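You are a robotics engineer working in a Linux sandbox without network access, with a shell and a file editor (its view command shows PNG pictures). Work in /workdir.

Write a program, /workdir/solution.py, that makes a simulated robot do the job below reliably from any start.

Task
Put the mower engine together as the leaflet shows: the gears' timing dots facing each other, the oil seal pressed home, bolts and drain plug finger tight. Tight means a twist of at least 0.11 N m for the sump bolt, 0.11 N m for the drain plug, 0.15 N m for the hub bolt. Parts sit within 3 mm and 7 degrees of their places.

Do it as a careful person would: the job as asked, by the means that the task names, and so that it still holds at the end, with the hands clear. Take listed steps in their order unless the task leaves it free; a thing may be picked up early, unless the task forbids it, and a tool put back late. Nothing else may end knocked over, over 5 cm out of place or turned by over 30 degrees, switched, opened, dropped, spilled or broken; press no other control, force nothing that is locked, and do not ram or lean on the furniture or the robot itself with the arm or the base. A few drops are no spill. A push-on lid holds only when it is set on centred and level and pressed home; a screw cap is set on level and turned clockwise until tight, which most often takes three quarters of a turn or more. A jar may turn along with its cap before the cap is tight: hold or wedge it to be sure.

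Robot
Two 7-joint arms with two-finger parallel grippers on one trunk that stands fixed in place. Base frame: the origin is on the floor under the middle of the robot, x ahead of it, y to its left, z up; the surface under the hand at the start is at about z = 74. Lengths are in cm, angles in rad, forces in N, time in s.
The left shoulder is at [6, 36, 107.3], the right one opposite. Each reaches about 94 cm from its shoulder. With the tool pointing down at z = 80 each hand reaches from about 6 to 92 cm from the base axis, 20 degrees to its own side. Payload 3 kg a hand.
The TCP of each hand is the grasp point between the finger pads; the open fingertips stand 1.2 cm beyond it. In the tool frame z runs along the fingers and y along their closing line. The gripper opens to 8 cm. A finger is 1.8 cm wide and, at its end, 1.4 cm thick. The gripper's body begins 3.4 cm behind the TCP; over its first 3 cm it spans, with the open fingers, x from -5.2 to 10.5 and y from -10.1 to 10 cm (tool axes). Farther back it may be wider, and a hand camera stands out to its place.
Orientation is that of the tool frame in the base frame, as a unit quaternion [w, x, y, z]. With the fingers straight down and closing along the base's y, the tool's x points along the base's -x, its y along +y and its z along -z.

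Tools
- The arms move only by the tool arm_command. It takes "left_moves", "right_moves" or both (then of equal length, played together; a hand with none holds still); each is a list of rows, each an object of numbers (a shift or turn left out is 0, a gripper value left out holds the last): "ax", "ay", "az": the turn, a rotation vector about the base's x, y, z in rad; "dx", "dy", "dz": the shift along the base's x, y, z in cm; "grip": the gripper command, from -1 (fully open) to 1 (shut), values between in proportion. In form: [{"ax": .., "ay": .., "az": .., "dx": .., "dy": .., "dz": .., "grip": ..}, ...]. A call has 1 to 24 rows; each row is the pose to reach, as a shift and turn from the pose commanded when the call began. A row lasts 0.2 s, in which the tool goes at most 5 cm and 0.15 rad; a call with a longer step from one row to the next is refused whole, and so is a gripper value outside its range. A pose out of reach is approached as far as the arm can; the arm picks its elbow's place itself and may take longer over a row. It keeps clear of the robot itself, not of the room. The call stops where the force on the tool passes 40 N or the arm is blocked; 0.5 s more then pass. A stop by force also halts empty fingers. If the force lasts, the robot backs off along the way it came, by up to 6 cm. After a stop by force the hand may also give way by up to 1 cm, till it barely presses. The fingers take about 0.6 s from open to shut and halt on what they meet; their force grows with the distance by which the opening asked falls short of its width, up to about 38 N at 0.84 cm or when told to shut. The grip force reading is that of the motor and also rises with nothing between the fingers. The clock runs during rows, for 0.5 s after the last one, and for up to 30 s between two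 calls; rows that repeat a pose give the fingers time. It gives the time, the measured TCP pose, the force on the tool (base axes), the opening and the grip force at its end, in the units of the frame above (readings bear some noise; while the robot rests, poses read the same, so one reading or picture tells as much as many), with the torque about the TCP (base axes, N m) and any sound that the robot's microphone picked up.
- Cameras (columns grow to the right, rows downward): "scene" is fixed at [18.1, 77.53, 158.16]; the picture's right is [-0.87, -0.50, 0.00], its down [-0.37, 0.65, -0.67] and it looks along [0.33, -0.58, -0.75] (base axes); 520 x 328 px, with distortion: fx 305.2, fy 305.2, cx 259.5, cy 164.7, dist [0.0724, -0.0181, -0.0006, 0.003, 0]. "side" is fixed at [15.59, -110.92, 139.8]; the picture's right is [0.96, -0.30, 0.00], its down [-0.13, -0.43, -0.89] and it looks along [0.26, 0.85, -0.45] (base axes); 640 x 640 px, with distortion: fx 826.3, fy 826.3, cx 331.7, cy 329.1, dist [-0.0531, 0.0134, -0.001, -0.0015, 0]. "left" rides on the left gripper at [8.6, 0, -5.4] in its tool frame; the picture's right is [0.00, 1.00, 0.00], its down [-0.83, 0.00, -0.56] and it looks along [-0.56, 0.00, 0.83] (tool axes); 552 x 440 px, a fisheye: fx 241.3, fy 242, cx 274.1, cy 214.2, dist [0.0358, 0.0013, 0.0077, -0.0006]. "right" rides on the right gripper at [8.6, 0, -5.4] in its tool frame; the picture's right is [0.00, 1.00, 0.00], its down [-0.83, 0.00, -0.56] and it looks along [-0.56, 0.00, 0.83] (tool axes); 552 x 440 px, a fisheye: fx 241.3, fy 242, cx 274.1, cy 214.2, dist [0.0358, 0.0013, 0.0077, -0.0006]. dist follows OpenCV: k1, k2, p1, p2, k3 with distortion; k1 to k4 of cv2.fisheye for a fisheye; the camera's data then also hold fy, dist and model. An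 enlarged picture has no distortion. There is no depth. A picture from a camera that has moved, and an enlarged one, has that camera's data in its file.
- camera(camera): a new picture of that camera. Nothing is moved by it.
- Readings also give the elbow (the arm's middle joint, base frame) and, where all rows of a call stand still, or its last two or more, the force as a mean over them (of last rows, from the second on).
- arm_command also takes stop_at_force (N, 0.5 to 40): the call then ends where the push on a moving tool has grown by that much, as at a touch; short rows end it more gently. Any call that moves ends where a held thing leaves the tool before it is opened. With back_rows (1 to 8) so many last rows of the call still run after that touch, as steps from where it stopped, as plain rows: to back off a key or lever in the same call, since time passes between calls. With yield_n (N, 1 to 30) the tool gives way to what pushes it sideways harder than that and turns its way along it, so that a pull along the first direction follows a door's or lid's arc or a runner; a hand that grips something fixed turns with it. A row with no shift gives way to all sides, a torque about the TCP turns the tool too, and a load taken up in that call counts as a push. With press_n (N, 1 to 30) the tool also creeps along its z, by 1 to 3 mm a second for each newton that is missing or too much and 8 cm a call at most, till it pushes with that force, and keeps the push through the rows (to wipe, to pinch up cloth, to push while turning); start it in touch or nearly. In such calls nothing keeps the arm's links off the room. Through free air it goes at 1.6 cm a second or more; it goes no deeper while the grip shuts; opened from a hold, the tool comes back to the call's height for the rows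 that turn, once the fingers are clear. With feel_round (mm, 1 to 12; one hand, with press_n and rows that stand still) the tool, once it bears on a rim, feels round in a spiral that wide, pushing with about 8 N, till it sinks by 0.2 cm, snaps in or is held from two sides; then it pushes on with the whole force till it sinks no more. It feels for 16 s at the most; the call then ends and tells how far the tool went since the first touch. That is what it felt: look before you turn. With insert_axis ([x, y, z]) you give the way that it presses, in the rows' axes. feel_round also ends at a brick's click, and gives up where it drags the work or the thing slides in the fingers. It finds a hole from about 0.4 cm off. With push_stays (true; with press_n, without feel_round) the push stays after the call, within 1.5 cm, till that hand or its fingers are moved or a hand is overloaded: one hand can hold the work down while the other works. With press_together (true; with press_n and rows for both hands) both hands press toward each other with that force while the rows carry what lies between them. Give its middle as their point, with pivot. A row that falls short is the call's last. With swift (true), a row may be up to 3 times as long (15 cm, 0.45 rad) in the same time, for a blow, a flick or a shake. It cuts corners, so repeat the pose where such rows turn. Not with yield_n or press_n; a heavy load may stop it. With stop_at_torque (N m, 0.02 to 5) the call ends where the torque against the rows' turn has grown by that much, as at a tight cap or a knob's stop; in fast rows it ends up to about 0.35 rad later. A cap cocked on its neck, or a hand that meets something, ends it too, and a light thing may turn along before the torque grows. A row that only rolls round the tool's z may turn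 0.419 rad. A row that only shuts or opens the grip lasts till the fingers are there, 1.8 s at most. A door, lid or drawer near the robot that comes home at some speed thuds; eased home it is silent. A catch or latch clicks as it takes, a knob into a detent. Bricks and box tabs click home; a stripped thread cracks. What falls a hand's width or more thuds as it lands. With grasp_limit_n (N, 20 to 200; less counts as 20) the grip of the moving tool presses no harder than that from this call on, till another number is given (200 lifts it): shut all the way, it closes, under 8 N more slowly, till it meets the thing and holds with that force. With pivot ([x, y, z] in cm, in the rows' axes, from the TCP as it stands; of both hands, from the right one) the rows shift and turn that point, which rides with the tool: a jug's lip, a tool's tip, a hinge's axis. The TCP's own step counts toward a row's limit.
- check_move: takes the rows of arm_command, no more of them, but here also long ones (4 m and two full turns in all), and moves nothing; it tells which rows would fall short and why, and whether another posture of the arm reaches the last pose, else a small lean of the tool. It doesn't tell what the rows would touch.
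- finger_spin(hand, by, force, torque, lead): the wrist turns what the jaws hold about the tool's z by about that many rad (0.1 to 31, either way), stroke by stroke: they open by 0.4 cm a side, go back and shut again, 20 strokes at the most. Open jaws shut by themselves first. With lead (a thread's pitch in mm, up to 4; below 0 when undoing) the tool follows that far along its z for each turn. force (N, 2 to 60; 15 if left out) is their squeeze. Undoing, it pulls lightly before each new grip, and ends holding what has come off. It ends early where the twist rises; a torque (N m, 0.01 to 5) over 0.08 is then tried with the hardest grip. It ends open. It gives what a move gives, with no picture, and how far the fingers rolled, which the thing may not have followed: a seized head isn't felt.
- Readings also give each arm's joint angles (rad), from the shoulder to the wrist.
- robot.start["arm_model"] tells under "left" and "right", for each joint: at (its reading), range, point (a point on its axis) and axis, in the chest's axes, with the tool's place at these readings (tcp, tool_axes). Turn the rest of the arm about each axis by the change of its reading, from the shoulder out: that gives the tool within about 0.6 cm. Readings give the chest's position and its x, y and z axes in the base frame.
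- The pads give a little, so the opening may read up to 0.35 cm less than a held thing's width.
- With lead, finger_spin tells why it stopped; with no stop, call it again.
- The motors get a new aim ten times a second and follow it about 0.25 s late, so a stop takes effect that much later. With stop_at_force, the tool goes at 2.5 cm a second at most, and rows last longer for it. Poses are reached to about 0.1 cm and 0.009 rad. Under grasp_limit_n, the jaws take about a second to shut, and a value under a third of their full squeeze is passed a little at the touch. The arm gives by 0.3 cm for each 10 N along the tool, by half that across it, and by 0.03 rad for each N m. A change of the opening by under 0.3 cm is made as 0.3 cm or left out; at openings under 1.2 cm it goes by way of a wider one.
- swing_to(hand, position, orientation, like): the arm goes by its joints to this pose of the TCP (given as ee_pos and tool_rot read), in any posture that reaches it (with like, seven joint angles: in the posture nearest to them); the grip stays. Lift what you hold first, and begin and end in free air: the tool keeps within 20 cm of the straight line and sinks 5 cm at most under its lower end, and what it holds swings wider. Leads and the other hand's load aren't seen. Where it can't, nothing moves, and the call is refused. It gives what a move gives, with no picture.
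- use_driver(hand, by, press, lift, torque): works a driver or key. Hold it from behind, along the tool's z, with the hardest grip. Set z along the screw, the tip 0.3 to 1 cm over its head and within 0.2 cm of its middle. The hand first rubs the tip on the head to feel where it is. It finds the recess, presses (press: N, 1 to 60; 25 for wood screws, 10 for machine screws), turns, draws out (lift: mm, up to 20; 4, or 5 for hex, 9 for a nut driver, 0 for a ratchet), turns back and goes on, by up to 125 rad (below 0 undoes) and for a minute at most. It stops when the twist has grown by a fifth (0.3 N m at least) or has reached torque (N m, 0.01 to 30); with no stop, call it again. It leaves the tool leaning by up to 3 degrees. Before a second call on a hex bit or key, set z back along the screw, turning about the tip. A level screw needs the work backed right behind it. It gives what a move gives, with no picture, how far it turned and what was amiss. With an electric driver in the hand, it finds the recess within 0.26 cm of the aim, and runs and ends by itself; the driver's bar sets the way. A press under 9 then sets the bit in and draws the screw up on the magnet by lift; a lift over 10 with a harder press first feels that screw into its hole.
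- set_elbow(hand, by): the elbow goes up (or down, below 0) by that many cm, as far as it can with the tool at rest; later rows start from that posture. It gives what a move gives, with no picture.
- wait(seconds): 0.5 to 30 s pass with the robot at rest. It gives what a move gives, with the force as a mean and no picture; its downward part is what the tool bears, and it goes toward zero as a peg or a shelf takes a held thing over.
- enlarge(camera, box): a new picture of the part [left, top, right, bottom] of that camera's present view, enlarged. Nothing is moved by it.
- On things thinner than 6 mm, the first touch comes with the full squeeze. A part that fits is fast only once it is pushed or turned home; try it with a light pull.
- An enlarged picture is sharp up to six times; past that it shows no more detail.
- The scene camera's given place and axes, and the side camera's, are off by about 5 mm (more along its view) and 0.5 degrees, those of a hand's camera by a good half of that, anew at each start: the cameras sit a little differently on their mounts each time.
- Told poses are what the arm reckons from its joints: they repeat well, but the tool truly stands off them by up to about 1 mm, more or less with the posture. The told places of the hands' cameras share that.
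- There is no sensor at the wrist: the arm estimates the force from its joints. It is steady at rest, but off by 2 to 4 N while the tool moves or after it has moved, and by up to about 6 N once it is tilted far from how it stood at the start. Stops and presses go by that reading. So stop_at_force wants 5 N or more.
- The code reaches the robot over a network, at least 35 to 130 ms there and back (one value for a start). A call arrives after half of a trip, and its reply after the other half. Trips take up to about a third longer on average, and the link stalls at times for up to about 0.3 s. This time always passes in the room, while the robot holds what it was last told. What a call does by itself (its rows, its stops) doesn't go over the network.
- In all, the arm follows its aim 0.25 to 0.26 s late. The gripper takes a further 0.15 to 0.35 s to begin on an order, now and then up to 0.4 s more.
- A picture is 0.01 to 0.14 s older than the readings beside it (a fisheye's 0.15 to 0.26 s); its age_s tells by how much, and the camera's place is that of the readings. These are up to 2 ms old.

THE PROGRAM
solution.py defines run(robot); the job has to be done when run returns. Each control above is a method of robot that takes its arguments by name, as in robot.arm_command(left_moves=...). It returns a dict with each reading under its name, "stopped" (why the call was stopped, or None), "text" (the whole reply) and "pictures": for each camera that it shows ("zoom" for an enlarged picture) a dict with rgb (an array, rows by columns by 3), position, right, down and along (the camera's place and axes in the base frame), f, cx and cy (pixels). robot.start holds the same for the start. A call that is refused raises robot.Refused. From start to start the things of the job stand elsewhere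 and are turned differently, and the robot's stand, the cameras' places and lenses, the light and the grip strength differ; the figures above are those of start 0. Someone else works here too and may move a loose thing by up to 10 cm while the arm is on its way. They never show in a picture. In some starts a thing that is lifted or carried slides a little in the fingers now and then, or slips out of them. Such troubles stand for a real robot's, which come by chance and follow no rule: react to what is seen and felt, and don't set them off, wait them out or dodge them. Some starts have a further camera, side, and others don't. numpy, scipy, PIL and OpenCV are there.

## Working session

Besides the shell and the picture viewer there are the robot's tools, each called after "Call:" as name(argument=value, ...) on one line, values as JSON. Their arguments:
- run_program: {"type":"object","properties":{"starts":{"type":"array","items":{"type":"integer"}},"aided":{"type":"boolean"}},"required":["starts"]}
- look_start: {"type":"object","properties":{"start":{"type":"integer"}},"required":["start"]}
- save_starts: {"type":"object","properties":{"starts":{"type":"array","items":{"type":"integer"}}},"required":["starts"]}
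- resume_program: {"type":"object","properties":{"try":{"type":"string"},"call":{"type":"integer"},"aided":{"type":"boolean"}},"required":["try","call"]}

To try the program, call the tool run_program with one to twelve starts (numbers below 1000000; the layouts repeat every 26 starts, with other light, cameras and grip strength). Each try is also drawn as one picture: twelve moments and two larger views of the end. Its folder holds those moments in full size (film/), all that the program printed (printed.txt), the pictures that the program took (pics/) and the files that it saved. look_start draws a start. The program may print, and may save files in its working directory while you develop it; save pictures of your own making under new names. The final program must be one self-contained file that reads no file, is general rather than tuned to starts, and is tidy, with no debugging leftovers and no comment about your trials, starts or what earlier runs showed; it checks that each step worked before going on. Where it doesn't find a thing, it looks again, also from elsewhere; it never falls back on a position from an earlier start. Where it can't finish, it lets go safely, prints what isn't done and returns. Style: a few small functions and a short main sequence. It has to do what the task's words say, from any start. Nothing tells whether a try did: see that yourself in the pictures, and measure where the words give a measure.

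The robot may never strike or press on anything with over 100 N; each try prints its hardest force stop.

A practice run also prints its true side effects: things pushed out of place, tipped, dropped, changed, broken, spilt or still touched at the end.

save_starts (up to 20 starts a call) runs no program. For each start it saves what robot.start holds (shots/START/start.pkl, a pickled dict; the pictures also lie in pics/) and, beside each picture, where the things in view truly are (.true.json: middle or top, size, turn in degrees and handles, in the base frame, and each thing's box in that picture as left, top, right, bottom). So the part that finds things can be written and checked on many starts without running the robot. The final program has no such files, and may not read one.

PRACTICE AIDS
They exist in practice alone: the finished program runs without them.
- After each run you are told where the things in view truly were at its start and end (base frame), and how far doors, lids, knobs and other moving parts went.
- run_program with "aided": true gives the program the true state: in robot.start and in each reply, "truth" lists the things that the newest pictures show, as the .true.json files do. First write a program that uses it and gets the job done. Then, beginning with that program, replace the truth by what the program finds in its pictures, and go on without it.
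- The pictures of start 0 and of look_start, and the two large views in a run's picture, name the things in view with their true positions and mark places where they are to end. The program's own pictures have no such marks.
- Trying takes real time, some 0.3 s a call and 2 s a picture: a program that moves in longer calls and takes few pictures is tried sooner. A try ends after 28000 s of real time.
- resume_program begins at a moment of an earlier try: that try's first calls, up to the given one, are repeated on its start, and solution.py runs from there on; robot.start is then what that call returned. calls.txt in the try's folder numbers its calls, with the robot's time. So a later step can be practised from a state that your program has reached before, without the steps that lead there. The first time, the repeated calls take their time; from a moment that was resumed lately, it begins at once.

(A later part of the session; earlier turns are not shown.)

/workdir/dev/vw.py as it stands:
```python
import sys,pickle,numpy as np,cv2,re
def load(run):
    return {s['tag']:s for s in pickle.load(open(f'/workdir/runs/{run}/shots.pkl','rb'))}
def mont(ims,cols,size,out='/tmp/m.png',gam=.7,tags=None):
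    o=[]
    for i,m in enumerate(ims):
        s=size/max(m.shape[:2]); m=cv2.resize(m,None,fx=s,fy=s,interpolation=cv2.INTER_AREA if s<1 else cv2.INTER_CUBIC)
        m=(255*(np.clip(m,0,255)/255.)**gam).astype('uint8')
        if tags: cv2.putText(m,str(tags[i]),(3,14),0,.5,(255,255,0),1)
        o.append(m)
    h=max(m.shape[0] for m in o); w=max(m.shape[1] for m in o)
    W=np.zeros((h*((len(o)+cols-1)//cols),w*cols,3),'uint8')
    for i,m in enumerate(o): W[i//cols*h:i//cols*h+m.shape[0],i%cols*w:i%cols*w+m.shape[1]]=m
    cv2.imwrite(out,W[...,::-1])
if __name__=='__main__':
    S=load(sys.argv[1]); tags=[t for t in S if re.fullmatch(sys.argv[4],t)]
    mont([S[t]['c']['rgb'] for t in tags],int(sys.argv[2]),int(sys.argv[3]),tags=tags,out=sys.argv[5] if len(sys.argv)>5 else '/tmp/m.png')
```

View /tmp/m.png

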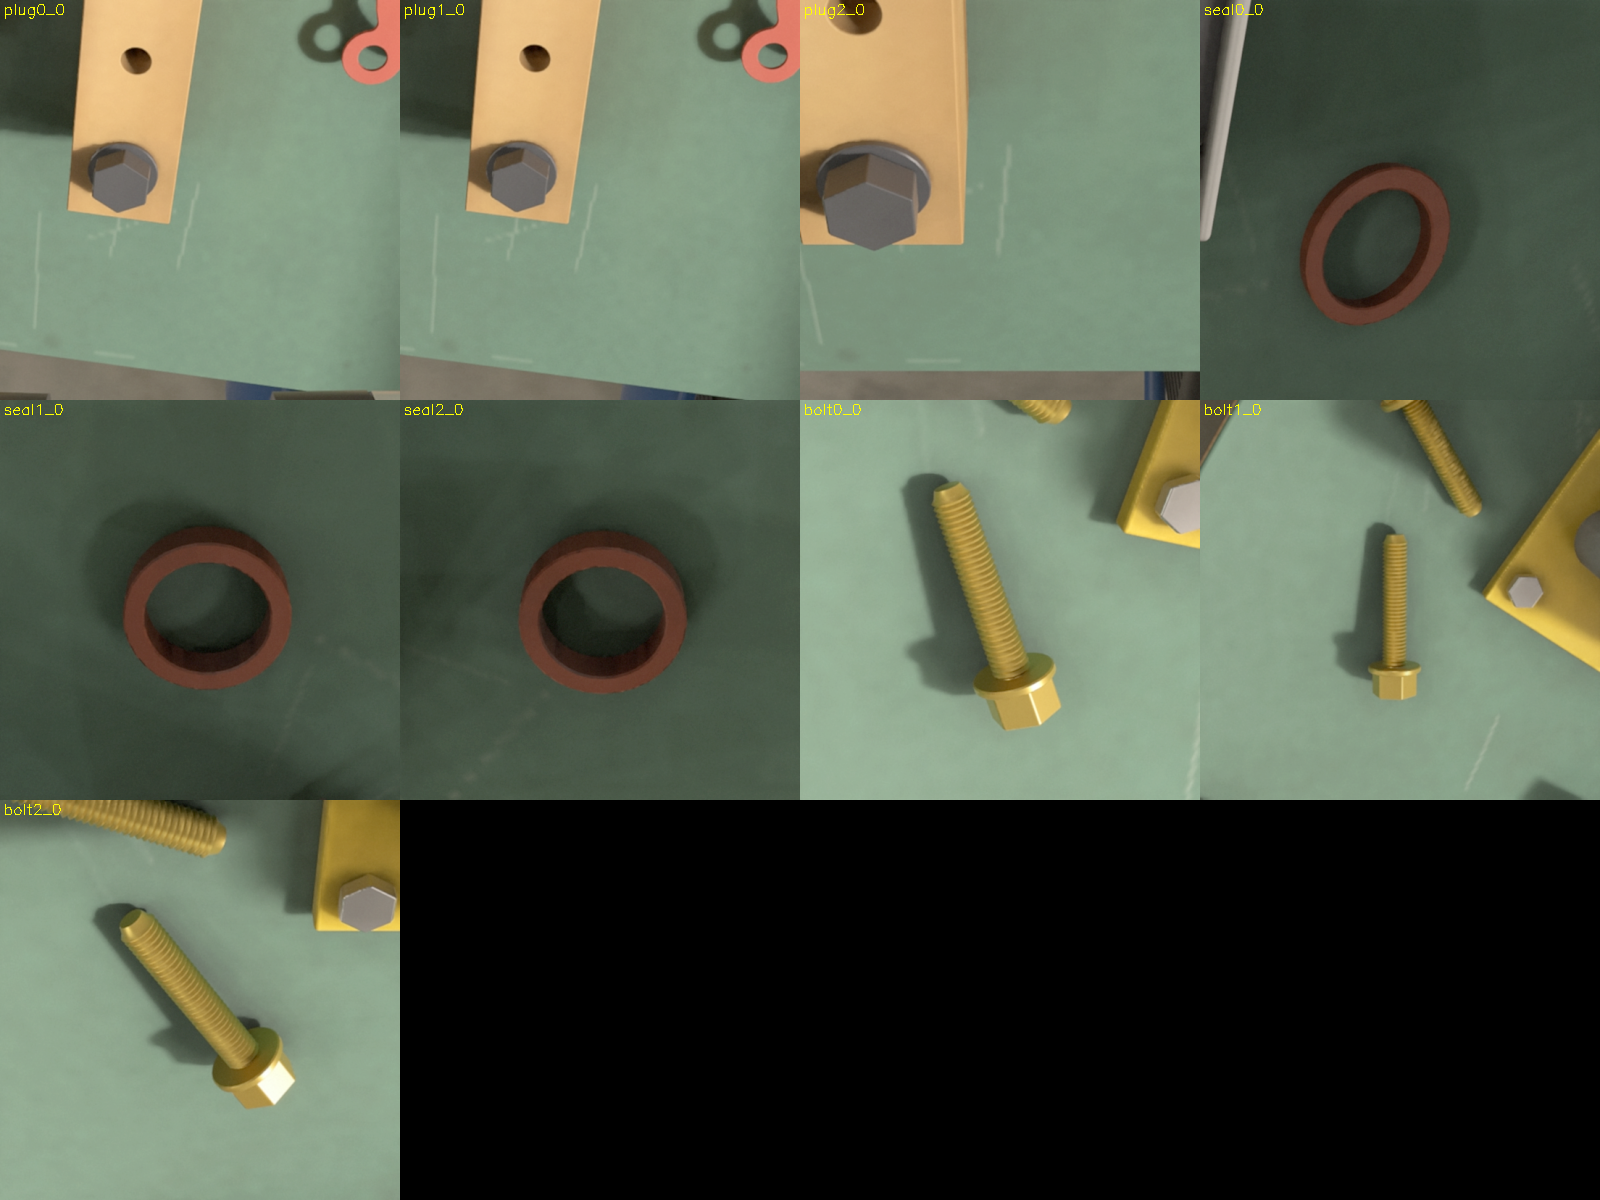

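```bash
cd /workdir; python3 dev/vw.py 010_start0 4 480 '(gask|racks|leaf)\d_0|cover_(pre|held|after)_0' 
```

```text
(no output)
```

View /tmp/m.png

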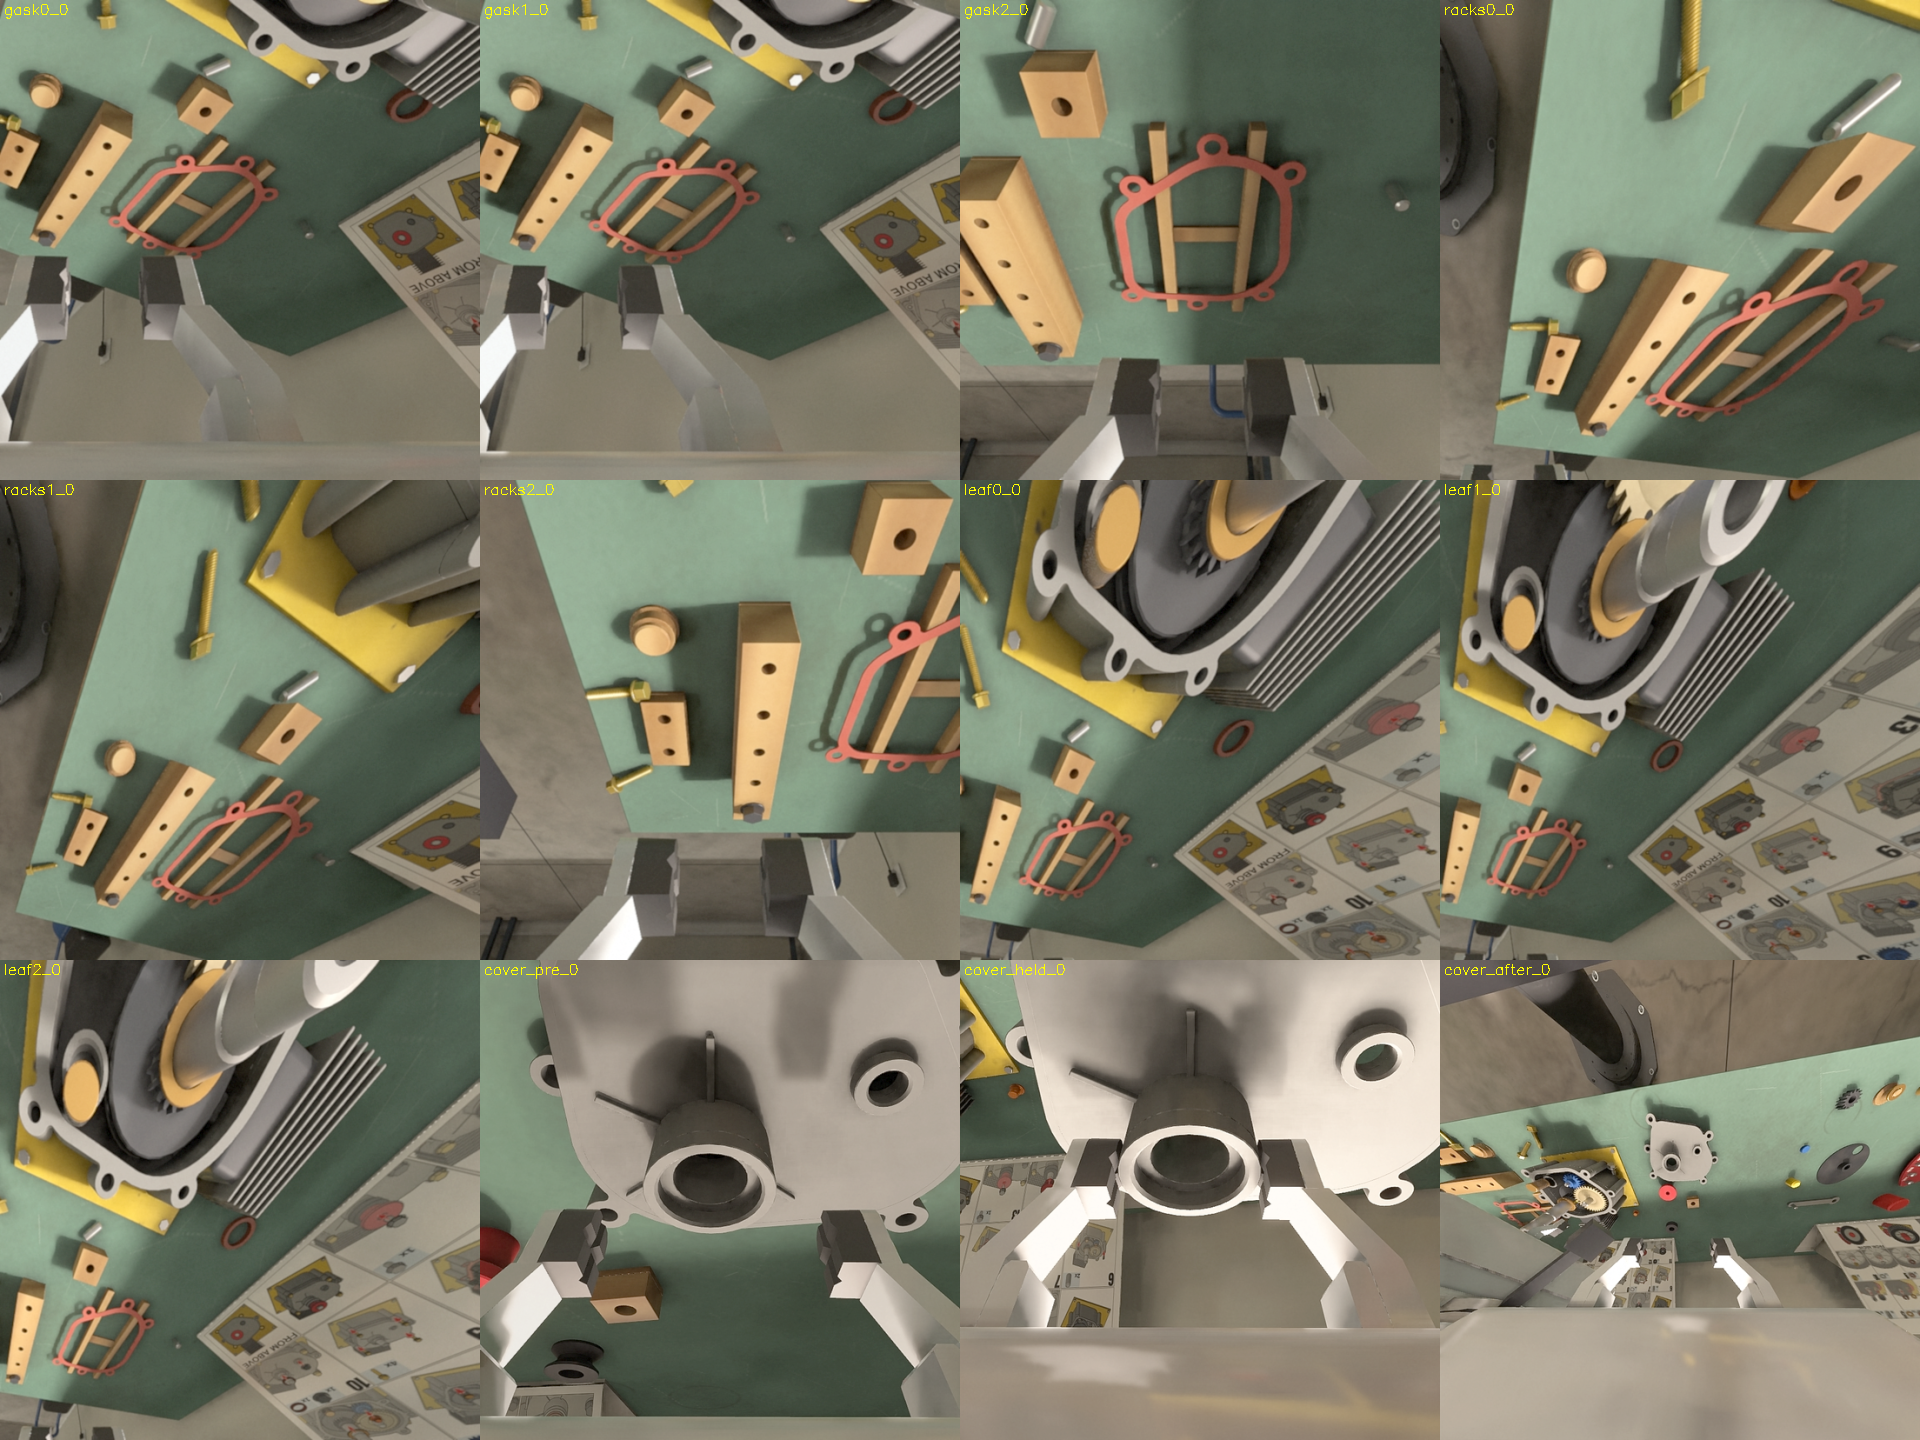

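View /workdir/start0/pics/000_scene.png

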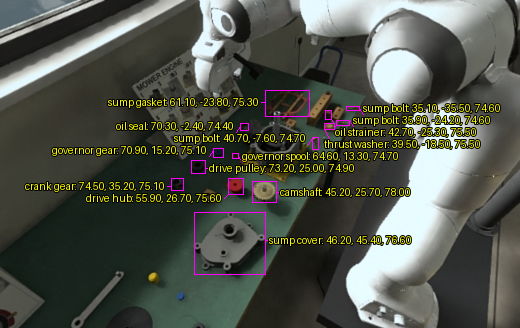

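```bash
cd /workdir; python3 -c "
import pickle,numpy as np
np.set_printoptions(precision=4,suppress=True,linewidth=160)
for n in (0,3,7):
    s=pickle.load(open(f'shots/{n}/start.pkl','rb'))
    print(n,s.keys())
    m=s['arm_model']
    print(m.keys())
    for h in ('left','right'):
        for k,v in m[h].items():
            if k=='joints':
                for j in v: print(j)
            else: print(h,k,v)
    print(s['chest position'],s['chest axes'],s['left_joint angles'],s['left_ee_pos'])
    if n==0: print(s['text'])
"; grep -v "out of reach" runs/009_start0/printed.txt | cut -c1-260 | head -120
```

```text
0 dict_keys(['stopped', 'text', 't', 'left_ee_pos', 'left_tool_rot', 'left_wrist_force', 'left_ft_torque', 'left_opening', 'left_grasp_force', 'left_joint angles', 'left_elbow', 'right_ee_pos', 'right_tool_rot', 'right_wrist_force', 'right_ft_torque', 'right_opening', 'right_grasp_force', 'right_joint angles', 'right_elbow', 'chest position', 'chest axes', 'pictures', 'arm_model'])
dict_keys(['left', 'right'])
left at [0.21118, 0.06632, 0.09233, 1.90817, -0.00663, 1.16745, 0.30596]
left range [[-2.86234, 2.86234], [-1.72788, 1.72788], [-2.86234, 2.86234], [0.10472, 3.03687], [-2.86234, 2.86234], [-0.57596, 3.12414], [-3.64774, 2.07694]]
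left point [[6.0, 36.0, 0.0], [6.0, 36.0, 0.0], [8.05, 35.56, 31.53], [15.9, 33.1, 30.99], [52.69, 21.54, 23.5], [52.69, 21.54, 23.5], [61.08, 18.89, 12.8]]
left axis [[0.0, 0.0, -1.0], [0.2095, 0.9778, 0.0], [-0.0648, 0.0139, -0.9978], [0.2986, 0.9544, -0.0061], [-0.8771, 0.2769, 0.3926], [0.3011, 0.9536, 0.0], [0.0, 0.0, 1.0]]
left slides [False, False, False, False, False, False, False]
left tcp [61.08, 18.89, 2.8]
left tool_axes [[-1.0, -0.0002, 0.0], [-0.0002, 1.0, 0.0], [0.0, 0.0, -1.0]]
right at [0.20333, -0.28082, 0.14434, 2.28184, 0.04433, 1.13848, 0.32446]
right range [[-2.86234, 2.86234], [-1.72788, 1.72788], [-2.86234, 2.86234], [0.10472, 3.03687], [-2.86234, 2.86234], [-0.57596, 3.12414], [-3.64774, 2.07694]]
right point [[6.0, -36.0, 0.0], [6.0, -36.0, 0.0], [-2.58, -37.77, 30.36], [4.87, -35.02, 32.62], [41.08, -22.49, 24.01], [41.08, -22.49, 24.01], [49.42, -19.69, 13.3]]
right axis [[0.0, 0.0, 1.0], [-0.202, 0.9794, 0.0], [-0.2714, -0.056, 0.9608], [-0.3353, 0.9413, -0.0399], [0.8607, 0.2888, -0.4193], [-0.318, 0.9481, 0.0004], [-0.0005, 0.0002, -1.0]]
right slides [False, False, False, False, False, False, False]
right tcp [49.41, -19.69, 3.3]
right tool_axes [[-1.0, 0.0008, 0.0005], [0.0008, 1.0, 0.0002], [-0.0005, 0.0002, -1.0]]
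[-0.01, -0.01, 107.3] [[1.0, 0.0, 0.0], [0.0, 1.0, 0.0], [0.0, 0.0, 1.0]] [0.211, 0.066, 0.093, 1.908, -0.007, 1.168, 0.305] [61.08, 18.92, 110.09]
t: 0.0
left_ee_pos: [61.08, 18.92, 110.09]
left_tool_rot: [0.0, 0.0, 1.0, 0.0]
left_wrist_force: [0.0, 0.0, 0.0]
left_ft_torque: [0.0, 0.0, 0.0]
left_opening: 7.99
left_grasp_force: 0.1
left_joint angles: [0.211, 0.066, 0.093, 1.908, -0.007, 1.168, 0.305]
left_elbow: [15.9, 33.09, 138.3]
right_ee_pos: [49.42, -19.69, 110.58]
right_tool_rot: [0.0, 0.0, 1.0, 0.0]
right_wrist_force: [0.0, 0.0, 0.0]
right_ft_torque: [0.0, 0.0, 0.0]
right_opening: 7.99
right_grasp_force: 0.0
right_joint angles: [0.204, -0.281, 0.145, 2.281, 0.044, 1.138, 0.325]
right_elbow: [4.9, -34.98, 139.89]
chest position: [-0.01, -0.01, 107.3]
chest axes: [[1.0, 0.0, 0.0], [0.0, 1.0, 0.0], [0.0, 0.0, 1.0]]
3 dict_keys(['stopped', 'text', 't', 'left_ee_pos', 'left_tool_rot', 'left_wrist_force', 'left_ft_torque', 'left_opening', 'left_grasp_force', 'left_joint angles', 'left_elbow', 'right_ee_pos', 'right_tool_rot', 'right_wrist_force', 'right_ft_torque', 'right_opening', 'right_grasp_force', 'right_joint angles', 'right_elbow', 'chest position', 'chest axes', 'pictures', 'arm_model'])
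dict_keys(['left', 'right'])
left at [0.07941, -0.1871, 0.09372, 2.2157, 0.01937, 1.11282, 0.16301]
left range [[-2.86234, 2.86234], [-1.72788, 1.72788], [-2.86234, 2.86234], [0.10472, 3.03687], [-2.86234, 2.86234], [-0.57596, 3.12414], [-3.64774, 2.07694]]
left point [[6.0, 36.0, 0.0], [6.0, 36.0, 0.0], [0.14, 36.47, 31.05], [8.13, 35.06, 32.58], [45.68, 28.72, 22.97], [45.68, 28.72, 22.97], [54.36, 27.3, 12.27]]
left axis [[0.0, 0.0, -1.0], [0.0793, 0.9968, 0.0], [0.1854, -0.0148, -0.9826], [0.1706, 0.9852, 0.0174], [-0.8848, 0.1454, 0.4427], [0.1622, 0.9868, 0.0], [0.0006, -0.0001, 1.0]]
left slides [False, False, False, False, False, False, False]
left tcp [54.35, 27.3, 2.27]
left tool_axes [[-1.0, 0.0, 0.0006], [0.0, 1.0, 0.0001], [-0.0006, 0.0001, -1.0]]
right at [0.2885, -0.21782, 0.14312, 2.17608, 0.03299, 1.18002, 0.41504]
right range [[-2.86234, 2.86234], [-1.72788, 1.72788], [-2.86234, 2.86234], [0.10472, 3.03687], [-2.86234, 2.86234], [-0.57596, 3.12414], [-3.64774, 2.07694]]
right point [[6.0, -36.0, 0.0], [6.0, -36.0, 0.0], [-0.54, -37.94, 30.85], [6.76, -34.55, 32.62], [42.02, -18.69, 25.66], [42.02, -18.69, 25.66], [50.08, -15.13, 14.97]]
right axis [[0.0, 0.0, 1.0], [-0.2845, 0.9587, 0.0], [-0.2071, -0.0615, 0.9764], [-0.4151, 0.9093, -0.0308], [0.8463, 0.3735, -0.3798], [-0.4039, 0.9148, -0.0004], [0.0013, 0.0002, -1.0]]
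right slides [False, False, False, False, False, False, False]
right tcp [50.09, -15.13, 4.97]
right tool_axes [[-1.0, -0.0008, -0.0013], [-0.0008, 1.0, 0.0002], [0.0013, 0.0002, -1.0]]
[-0.01, -0.01, 107.3] [[1.0, 0.0, 0.0], [0.0, 1.0, 0.0], [0.0, 0.0, 1.0]] [0.08, -0.187, 0.094, 2.217, 0.019, 1.114, 0.162] [54.37, 27.28, 109.56]
7 dict_keys(['stopped', 'text', 't', 'left_ee_pos', 'left_tool_rot', 'left_wrist_force', 'left_ft_torque', 'left_opening', 'left_grasp_force', 'left_joint angles', 'left_elbow', 'right_ee_pos', 'right_tool_rot', 'right_wrist_force', 'right_ft_torque', 'right_opening', 'right_grasp_force', 'right_joint angles', 'right_elbow', 'chest position', 'chest axes', 'pictures', 'arm_model'])
dict_keys(['left', 'right'])
left at [-0.54681, -0.39357, 0.00017, 2.46179, -0.00017, 1.07355, -0.54821]
left range [[-2.86234, 2.86234], [-1.72788, 1.72788], [-2.86234, 2.86234], [0.10472, 3.03687], [-2.86234, 2.86234], [-0.57596, 3.12414], [-3.64774, 2.07694]]
left point [[6.0, 36.0, 0.0], [6.0, 36.0, 0.0], [-4.35, 29.7, 29.18], [2.16, 33.66, 32.35], [34.35, 53.25, 21.28], [34.35, 53.25, 21.28], [41.86, 57.83, 10.57]]
left axis [[0.0, 0.0, -1.0], [-0.52, 0.8542, 0.0], [0.3276, 0.1994, -0.9235], [-0.5199, 0.8543, 0.0001], [-0.7507, -0.4569, 0.4771], [-0.5198, 0.8543, 0.0003], [0.0002, -0.0002, 1.0]]
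left slides [False, False, False, False, False, False, False]
left tcp [41.86, 57.83, 0.57]
left tool_axes [[-1.0, 0.0016, 0.0002], [0.0016, 1.0, 0.0002], [-0.0002, 0.0002, -1.0]]
right at [-0.03368, -0.18466, 0.00122, 2.16822, -0.00017, 1.15942, -0.03491]
right range [[-2.86234, 2.86234], [-1.72788, 1.72788], [-2.86234, 2.86234], [0.10472, 3.03687], [-2.86234, 2.86234], [-0.57596, 3.12414], [-3.64774, 2.07694]]
right point [[6.0, -36.0, 0.0], [6.0, -36.0, 0.0], [0.2, -35.8, 31.06], [8.31, -36.07, 32.58], [46.77, -37.32, 24.73], [46.77, -37.32, 24.73], [55.55, -37.61, 14.01]]
right axis [[0.0, 0.0, 1.0], [0.0337, 0.9994, 0.0], [-0.1834, 0.0062, 0.983], [0.0325, 0.9995, -0.0002], [0.9155, -0.0299, -0.4012], [0.0325, 0.9995, -0.0003], [-0.0015, -0.0003, -1.0]]
right slides [False, False, False, False, False, False, False]
right tcp [55.54, -37.61, 4.01]
right tool_axes [[-1.0, -0.0024, 0.0015], [-0.0024, 1.0, -0.0003], [-0.0015, -0.0003, -1.0]]
[-0.01, -0.0, 107.3] [[1.0, 0.0004, 0.0], [-0.0004, 1.0, 0.0], [0.0, 0.0, 1.0]] [-0.546, -0.394, 0.0, 2.461, 0.0, 1.073, -0.548] [41.84, 57.85, 107.87]
  > left 74.6 [45.29 25.73 81.41] [-1.9, 0.0, -0.6] 1.34 38.2 {}
TRUTH [('camshaft', [53.0, 8.3, 83.6], -85.0, 0)]
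  > left 95.6 [53.05  8.18 83.82] [-1.4, 0.8, -1.4] 1.34 38.4 {'stopped': "stopped in row 10 (left hand): the force on the tool changed by as much as was asked; the commanded pose now lies on the row's line, as f
TRUTH [('camshaft', [53.1, 8.2, 80.4], -85.0, 1)]
  > left 96.8 [53.04  8.18 83.82] [-1.4, 0.8, -1.1] 3.05 0.1 {}
TRUTH [('camshaft', [53.0, 8.2, 80.4], -84.0, 0)]
  > left 109.7 [70.95 15.19 76.54] [-1.9, -0.4, -0.7] 1.46 37.8 {}
TRUTH [('governor gear', [48.0, 6.8, 86.0], 104.0, 0)]
  > left 124.2 [47.98  6.86 83.52] [-0.1, -0.5, 0.4] 1.46 37.9 {'stopped': "stopped in row 12 (left hand): the force on the tool changed by as much as was asked; the commanded pose now lies on the row's line, as f
TRUTH [('governor gear', [48.0, 6.8, 82.1], 104.0, 0)]
  > left 125.5 [47.99  6.86 83.52] [0.0, -0.4, 0.3] 2.95 0.0 {}
TRUTH [('governor gear', [48.0, 6.9, 82.1], 104.0, 0)]
  > left 140.4 [64.58 13.3  75.67] [-2.4, 1.0, -0.1] 1.2 38.4 {}
TRUTH [('governor spool', [47.9, 6.9, 86.0], -139.0, 0)]
  > left 156.3 [48.05  6.82 84.74] [-1.2, 0.5, -0.2] 1.2 37.8 {'stopped': "stopped in row 8 (left hand): the force on the tool changed by as much as was asked; the commanded pose now lies on the row's line, as fa
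TRUTH [('governor spool', [48.0, 6.8, 83.8], -139.0, 0)]
  > left 157.6 [48.06  6.82 84.74] [-1.2, 0.5, -0.1] 2.59 0.1 {}
TRUTH [('governor spool', [48.0, 6.8, 83.8], -139.0, 0)]
  > right 172.5 [ 42.71 -25.36  77.4 ] [1.9, 1.7, -0.3] 1.87 38.0 {}
TRUTH [('oil strainer', [47.5, -0.6, 92.8], 149.0, 0)]
  > right 186.5 [47.37 -0.55 90.12] [0.5, 0.2, -0.2] 1.87 37.8 {}
TRUTH [('oil strainer', [47.4, -0.5, 88.2], 149.0, 0)]
  > right 189.2 [47.39 -0.55 88.65] [1.9, 0.2, 1.3] 1.87 37.7 {}
TRUTH [('oil strainer', [47.4, -0.5, 86.8], 150.0, 0)]
  > right 191.9 [47.38 -0.54 87.2 ] [1.9, 1.0, -0.5] 1.87 38.1 {}
TRUTH [('oil strainer', [47.4, -0.5, 85.3], 150.0, 0)]
  > right 193.6 [47.38 -0.54 87.2 ] [1.7, 1.1, -0.2] 2.95 0.1 {}
TRUTH [('oil strainer', [47.7, 0.9, 82.0], 166.0, 70)]
  > right 211.8 [ 39.53 -18.52  76.39] [1.6, 0.6, 0.2] 3.65 37.7 {}
TRUTH [('thrust washer', [53.0, 2.9, 93.7], -90.0, 0)]
  > right 223.5 [53.05  2.87 88.94] [2.4, 0.7, 1.0] 3.65 38.0 {}
TRUTH [('thrust washer', [53.0, 2.9, 88.1], -90.0, 0)]
  > right 224.7 [53.05  2.88 88.96] [2.4, 0.8, 0.9] 4.97 0.1 {}
TRUTH [('thrust washer', [53.0, 2.8, 83.3], -80.0, 0)]
  > right 236.3 [ 38.42 -10.66  76.9 ] [2.2, 0.0, 1.3] 0.86 38.5 {}
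TRUTH [('dowel pin', [75.2, -19.3, 75.2], -74.0, 0), ('dowel pin', [51.0, -3.4, 84.3], -28.0, 1)]
  > right 251.2 [51.11 -3.57 84.76] [4.3, -0.6, 1.0] 0.86 37.9 {'stopped': "stopped in row 5 (right hand): the force on the tool changed by as much as was asked; the commanded pose now lies on the row's line, as f
TRUTH [('dowel pin', [75.2, -19.3, 75.2], -74.0, 0), ('dowel pin', [51.1, -3.5, 83.1], -28.0, 1)]
  > right 253.2 [51.09 -3.55 84.77] [4.2, -1.1, 1.6] 0.86 37.8 {'stopped': "stopped in row 6 (right hand): the force on the tool changed by as much as was asked; the commanded pose now lies on the row's line, as f
TRUTH [('dowel pin', [75.2, -19.3, 75.2], -74.0, 0), ('dowel pin', [51.1, -3.5, 83.1], -28.0, 1)]
  > right 255.8 [51.11 -3.5  84.11] [-1.0, -2.8, 21.6] 0.86 38.1 {}
TRUTH [('dowel pin', [75.2, -19.3, 75.2], -74.0, 0), ('dowel pin', [51.1, -3.5, 82.4], -27.0, 3)]
  > right 258.0 [51.11 -3.5  84.1 ] [3.2, 0.4, 1.2] 2.16 0.0 {}
TRUTH [('dowel pin', [75.2, -19.3, 75.2], -74.0, 0), ('dowel pin', [51.1, -3.5, 82.4], -27.0, 3)]
  > right 274.7 [ 75.19 -19.3   76.82] [1.7, 1.6, 0.2] 0.89 38.3 {}
  > right 286.8 [52.19 13.91 86.72] [2.8, 4.2, -1.1] 0.89 38.2 {'stopped': "stopped in row 4 (right hand): the force on the tool changed by as much as was asked; the commanded pose now lies on the row's line, as f
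TRUTH [('dowel pin', [52.1, 13.9, 84.6], -74.0, 1), ('dowel pin', [51.1, -3.5, 82.4], -27.0, 3)]
  > right 288.9 [52.17 13.91 85.7 ] [2.1, 5.6, -1.4] 0.89 38.5 {'stopped': "stopped in row 3 (right hand): the force on the tool changed by as much as was asked; the commanded pose now lies on the row's line, as f
TRUTH [('dowel pin', [52.2, 13.9, 84.1], -74.0, 1), ('dowel pin', [51.1, -3.5, 82.4], -27.0, 3)]
  > right 291.5 [52.13 13.84 84.7 ] [-1.0, 3.6, 10.1] 0.89 37.8 {}
TRUTH [('dowel pin', [52.2, 13.9, 83.1], -74.0, 1), ('dowel pin', [51.1, -3.5, 82.4], -27.0, 3)]
  > right 294.1 [52.17 13.88 83.82] [-1.4, 2.5, 22.0] 0.89 38.1 {}
TRUTH [('dowel pin', [52.1, 13.9, 82.3], -75.0, 2), ('dowel pin', [51.1, -3.5, 82.4], -27.0, 3)]
  > right 296.3 [52.17 13.88 83.79] [1.4, 0.2, -0.1] 2.18 0.2 {}
TRUTH [('dowel pin', [52.1, 13.9, 82.2], -75.0, 2), ('dowel pin', [51.1, -3.5, 82.4], -27.0, 3)]
TRUTH [('crank gear', [53.0, 2.8, 82.1], -86.0, 0), ('camshaft', [53.1, 8.2, 80.4], -85.0, 1), ('governor gear', [48.0, 6.9, 82.1], 104.0, 0), ('governor spool', [48.0, 6.8, 83.8], -139.0, 0), ('oil strainer', [47.7, 0.9, 82.0], 166.0, 70), ('thrust washer', [
```

```bash
cd /workdir; ls shots/1 shots/1/pics; python3 - <<'E'
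import sys; sys.path.insert(0,'dev')
from vw import *
ims=[];tags=[]
for n in range(1,13):
    s=pickle.load(open(f'shots/{n}/start.pkl','rb'))
    ims.append(s['pictures']['right']['rgb']); tags.append(n)
mont(ims,4,490,tags=tags,gam=.8)
E
```

```text
shots/1:
pics
start.pkl

shots/1/pics:
000_left.json
000_left.png
000_left.true.json
000_right.json
000_right.png
000_right.true.json
000_scene.json
000_scene.png
000_scene.true.json
000_side.json
000_side.png
000_side.true.json
```

View /tmp/m.png

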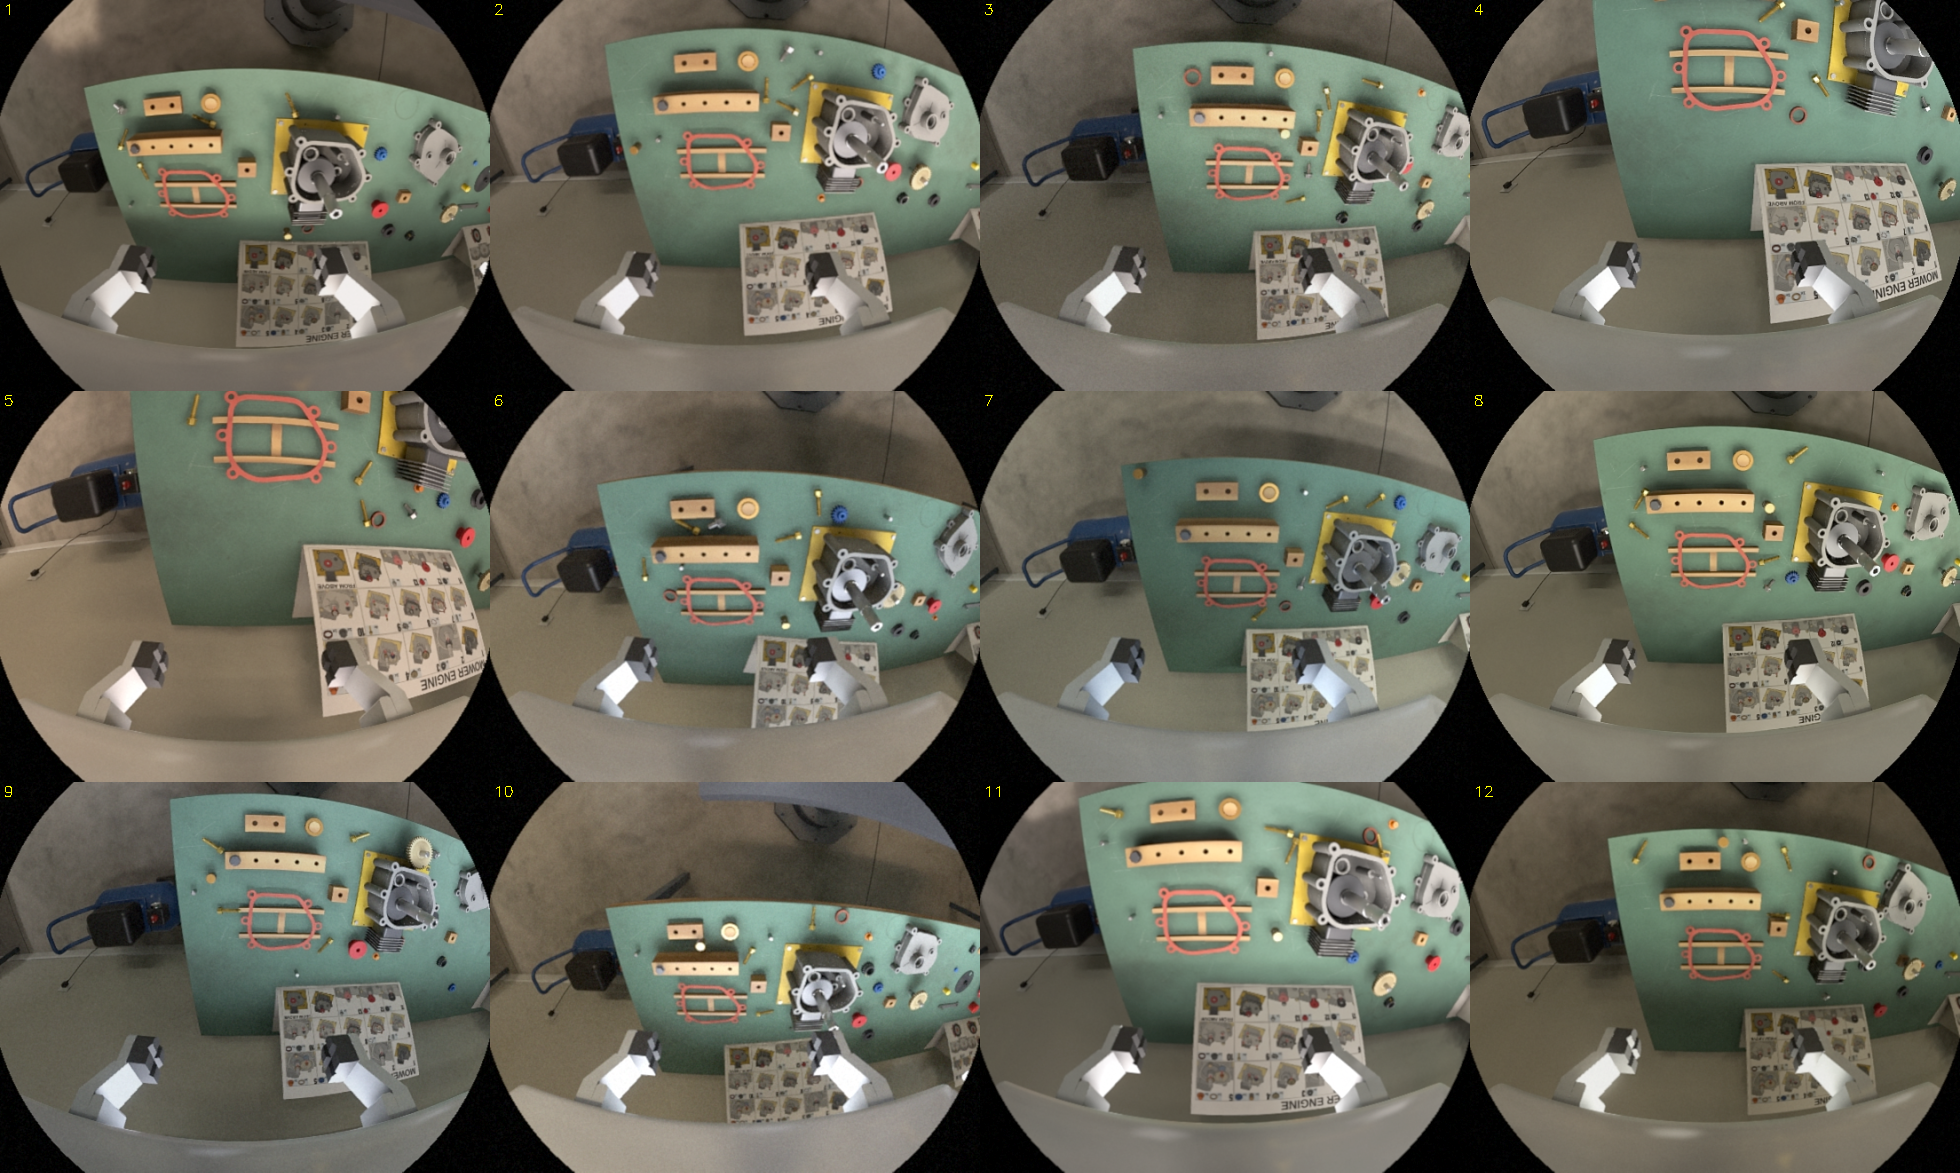

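```bash
cd /workdir; cat dev/t2.py | head -70; python3 - <<'E'
import json,glob,pickle
import numpy as np
for n in range(13):
    T={}
    for f in glob.glob(f'shots/{n}/pics/*.true.json'):
        d=json.load(open(f)); 
        for t in (d if isinstance(d,list) else d['things']):
            T[(t['name'],tuple(t['centre']))]=t
    g=[t for t in T.values() if 'gasket' in t['name']][0]['centre']
    print(n,g,[(t['name'][:7],t['centre'][2],t['tilt']) for t in T.values() if t['tilt'] not in (0,83)],[ (k[0][:6],k[1][2]) for k in T if k[0] in('sump cover','dowel pin','oil seal')])
s=pickle.load(open('shots/0/start.pkl','rb'))
print({k:v for k,v in s['pictures']['left'].items() if k!='rgb'})
S=pickle.load(open('runs/010_start0/shots.pkl','rb'))
print({k:v for k,v in S[1]['c'].items() if k!='rgb'})
print(list(T.values())[0])
E
```

```text
from ba import *
S=load('005_start0')
V=[s for t,s in S.items() if t.startswith('case') and not t.endswith('full')]
C=dict(A=[45.04,-2.35,82.4,.42],B=[51.08,-3.79,82.4,.52],C=[57.25,-2.26,82.4,.42],D=[57.57,11.45,82.4,.42],E=[52.14,13.52,82.4,.52],F=[46.8,10.4,82.4,.42],top=[52.985,2.534,92.36,.55])
names=list(C); ang=np.linspace(0,2*np.pi,32,endpoint=False)
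for mode in('cam','tool'):
    x=np.r_[np.zeros(6),np.array([C[k] for k in names]).ravel()]
    for L in (12,8,5,4,3,3):
        obs=[]
        for s in V:
            c=corr(s,x[:6],mode)
            for i,k in enumerate(names):
                p=x[6+4*i:10+4*i]; u=project(c,circ(p,ang)); t=project(c,circ(p,ang+.01))-u; n=t[:,::-1]*[1,-1]; n/=np.linalg.norm(n,axis=1)[:,None]
                sc=c['f']/np.linalg.norm(p[:3]-c['position'])
                o,ok=edges(s,u,n,int(max(2,L*sc/50)))
                if ok.sum()>20: obs.append((s,i,ang[ok],(u+n*o[:,None])[ok],n[ok],sc))
        def res(x,split=False):
            cs={s['tag']:corr(s,x[:6],mode) for s in V}
            r=[((project(cs[s['tag']],circ(x[6+4*i:10+4*i],a))-u)*n).sum(1)/sc*10 for s,i,a,u,n,sc in obs]
            return r if split else np.concatenate(r)
        x=gn(res,x,L*.05,2)
        print(mode,L,np.median(abs(res(x))),x[:3],np.degrees(x[3:6]))
    print(dict(zip(names,x[6:].reshape(-1,4))))
    np.save(f'/tmp/x_{mode}.npy',x)
    if mode=='cam':
        mont([draw(corr(S[t],x[:6],mode),[circ(x[6+4*i:10+4*i],ang) for i in range(len(names))]) for t in ('case1_1','case1_2','case3_3','case4_1','case6_3','case10_0')],3,552)
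0 [61.1, -23.8, 75.3] [] [('dowel ', 75.2), ('dowel ', 75.2), ('sump c', 76.6), ('oil se', 74.4)]
1 [61.1, -43.8, 75.3] [] [('dowel ', 75.2), ('dowel ', 75.2), ('sump c', 76.6), ('oil se', 74.4)]
2 [66.1, -18.8, 75.3] [('sump bo', 75.0, 96)] [('dowel ', 75.2), ('dowel ', 75.2), ('sump c', 76.6), ('oil se', 74.4)]
3 [66.1, -8.8, 75.3] [] [('dowel ', 75.2), ('dowel ', 75.2), ('sump c', 76.6), ('oil se', 74.4)]
4 [51.1, -33.8, 75.3] [] [('dowel ', 75.2), ('dowel ', 75.8), ('sump c', 76.6), ('oil se', 74.4)]
5 [56.1, -8.8, 75.3] [('sump bo', 74.7, 84)] [('dowel ', 75.2), ('dowel ', 75.2), ('sump c', 76.6), ('oil se', 74.4)]
6 [76.1, -33.8, 75.3] [] [('dowel ', 75.2), ('dowel ', 75.2), ('sump c', 76.6), ('oil se', 74.4)]
7 [76.1, -33.8, 75.3] [] [('dowel ', 75.8), ('dowel ', 75.2), ('sump c', 76.6), ('oil se', 74.4)]
8 [66.1, -28.8, 75.3] [] [('dowel ', 75.2), ('dowel ', 75.2), ('sump c', 76.6), ('oil se', 74.4)]
9 [66.1, -18.8, 75.3] [('sump bo', 75.2, 100)] [('dowel ', 75.2), ('dowel ', 75.2), ('sump c', 76.6), ('oil se', 74.4)]
10 [66.1, -48.8, 75.3] [] [('dowel ', 75.2), ('dowel ', 75.2), ('sump c', 76.6), ('oil se', 74.4)]
11 [61.1, -23.8, 75.3] [('sump bo', 75.0, 75)] [('dowel ', 75.2), ('dowel ', 75.2), ('sump c', 76.6), ('oil se', 74.4)]
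12 [71.1, -23.8, 75.3] [] [('dowel ', 75.2), ('dowel ', 75.2), ('sump c', 76.6), ('oil se', 74.4)]
{'position': array([ 52.38,  18.84, 115.44]), 'right': array([2.e-04, 1.e+00, 3.e-04]), 'down': array([ 8.267e-01, -3.000e-04,  5.626e-01]), 'along': array([ 5.626e-01,  1.000e-04, -8.268e-01]), 'f': 241.3, 'cx': 274.1, 'cy': 214.2, 'fy': 242.0, 'dist': array([ 0.0358,  0.0013,  0.0077, -0.0006]), 'model': 'fisheye', 'age_s': 0.178}
{'position': array([ 51.61,   4.9 , 109.91]), 'right': array([-8.0e-04,  1.0e+00,  1.3e-03]), 'down': array([9.989e-01, 7.000e-04, 4.780e-02]), 'along': array([ 0.0478,  0.0014, -0.9989]), 'f': 562.2, 'cx': 279.1, 'cy': 276.4, 'age_s': 0.246}
{'name': 'crank gear', 'centre': [73.9, 17.9, 75.1], 'size': [4.0, 3.9, 2.2], 'yaw': 36.0, 'tilt': 0, 'foot_top_z': [74.0, 76.2], 'box': [244, 147, 263, 167]}
```

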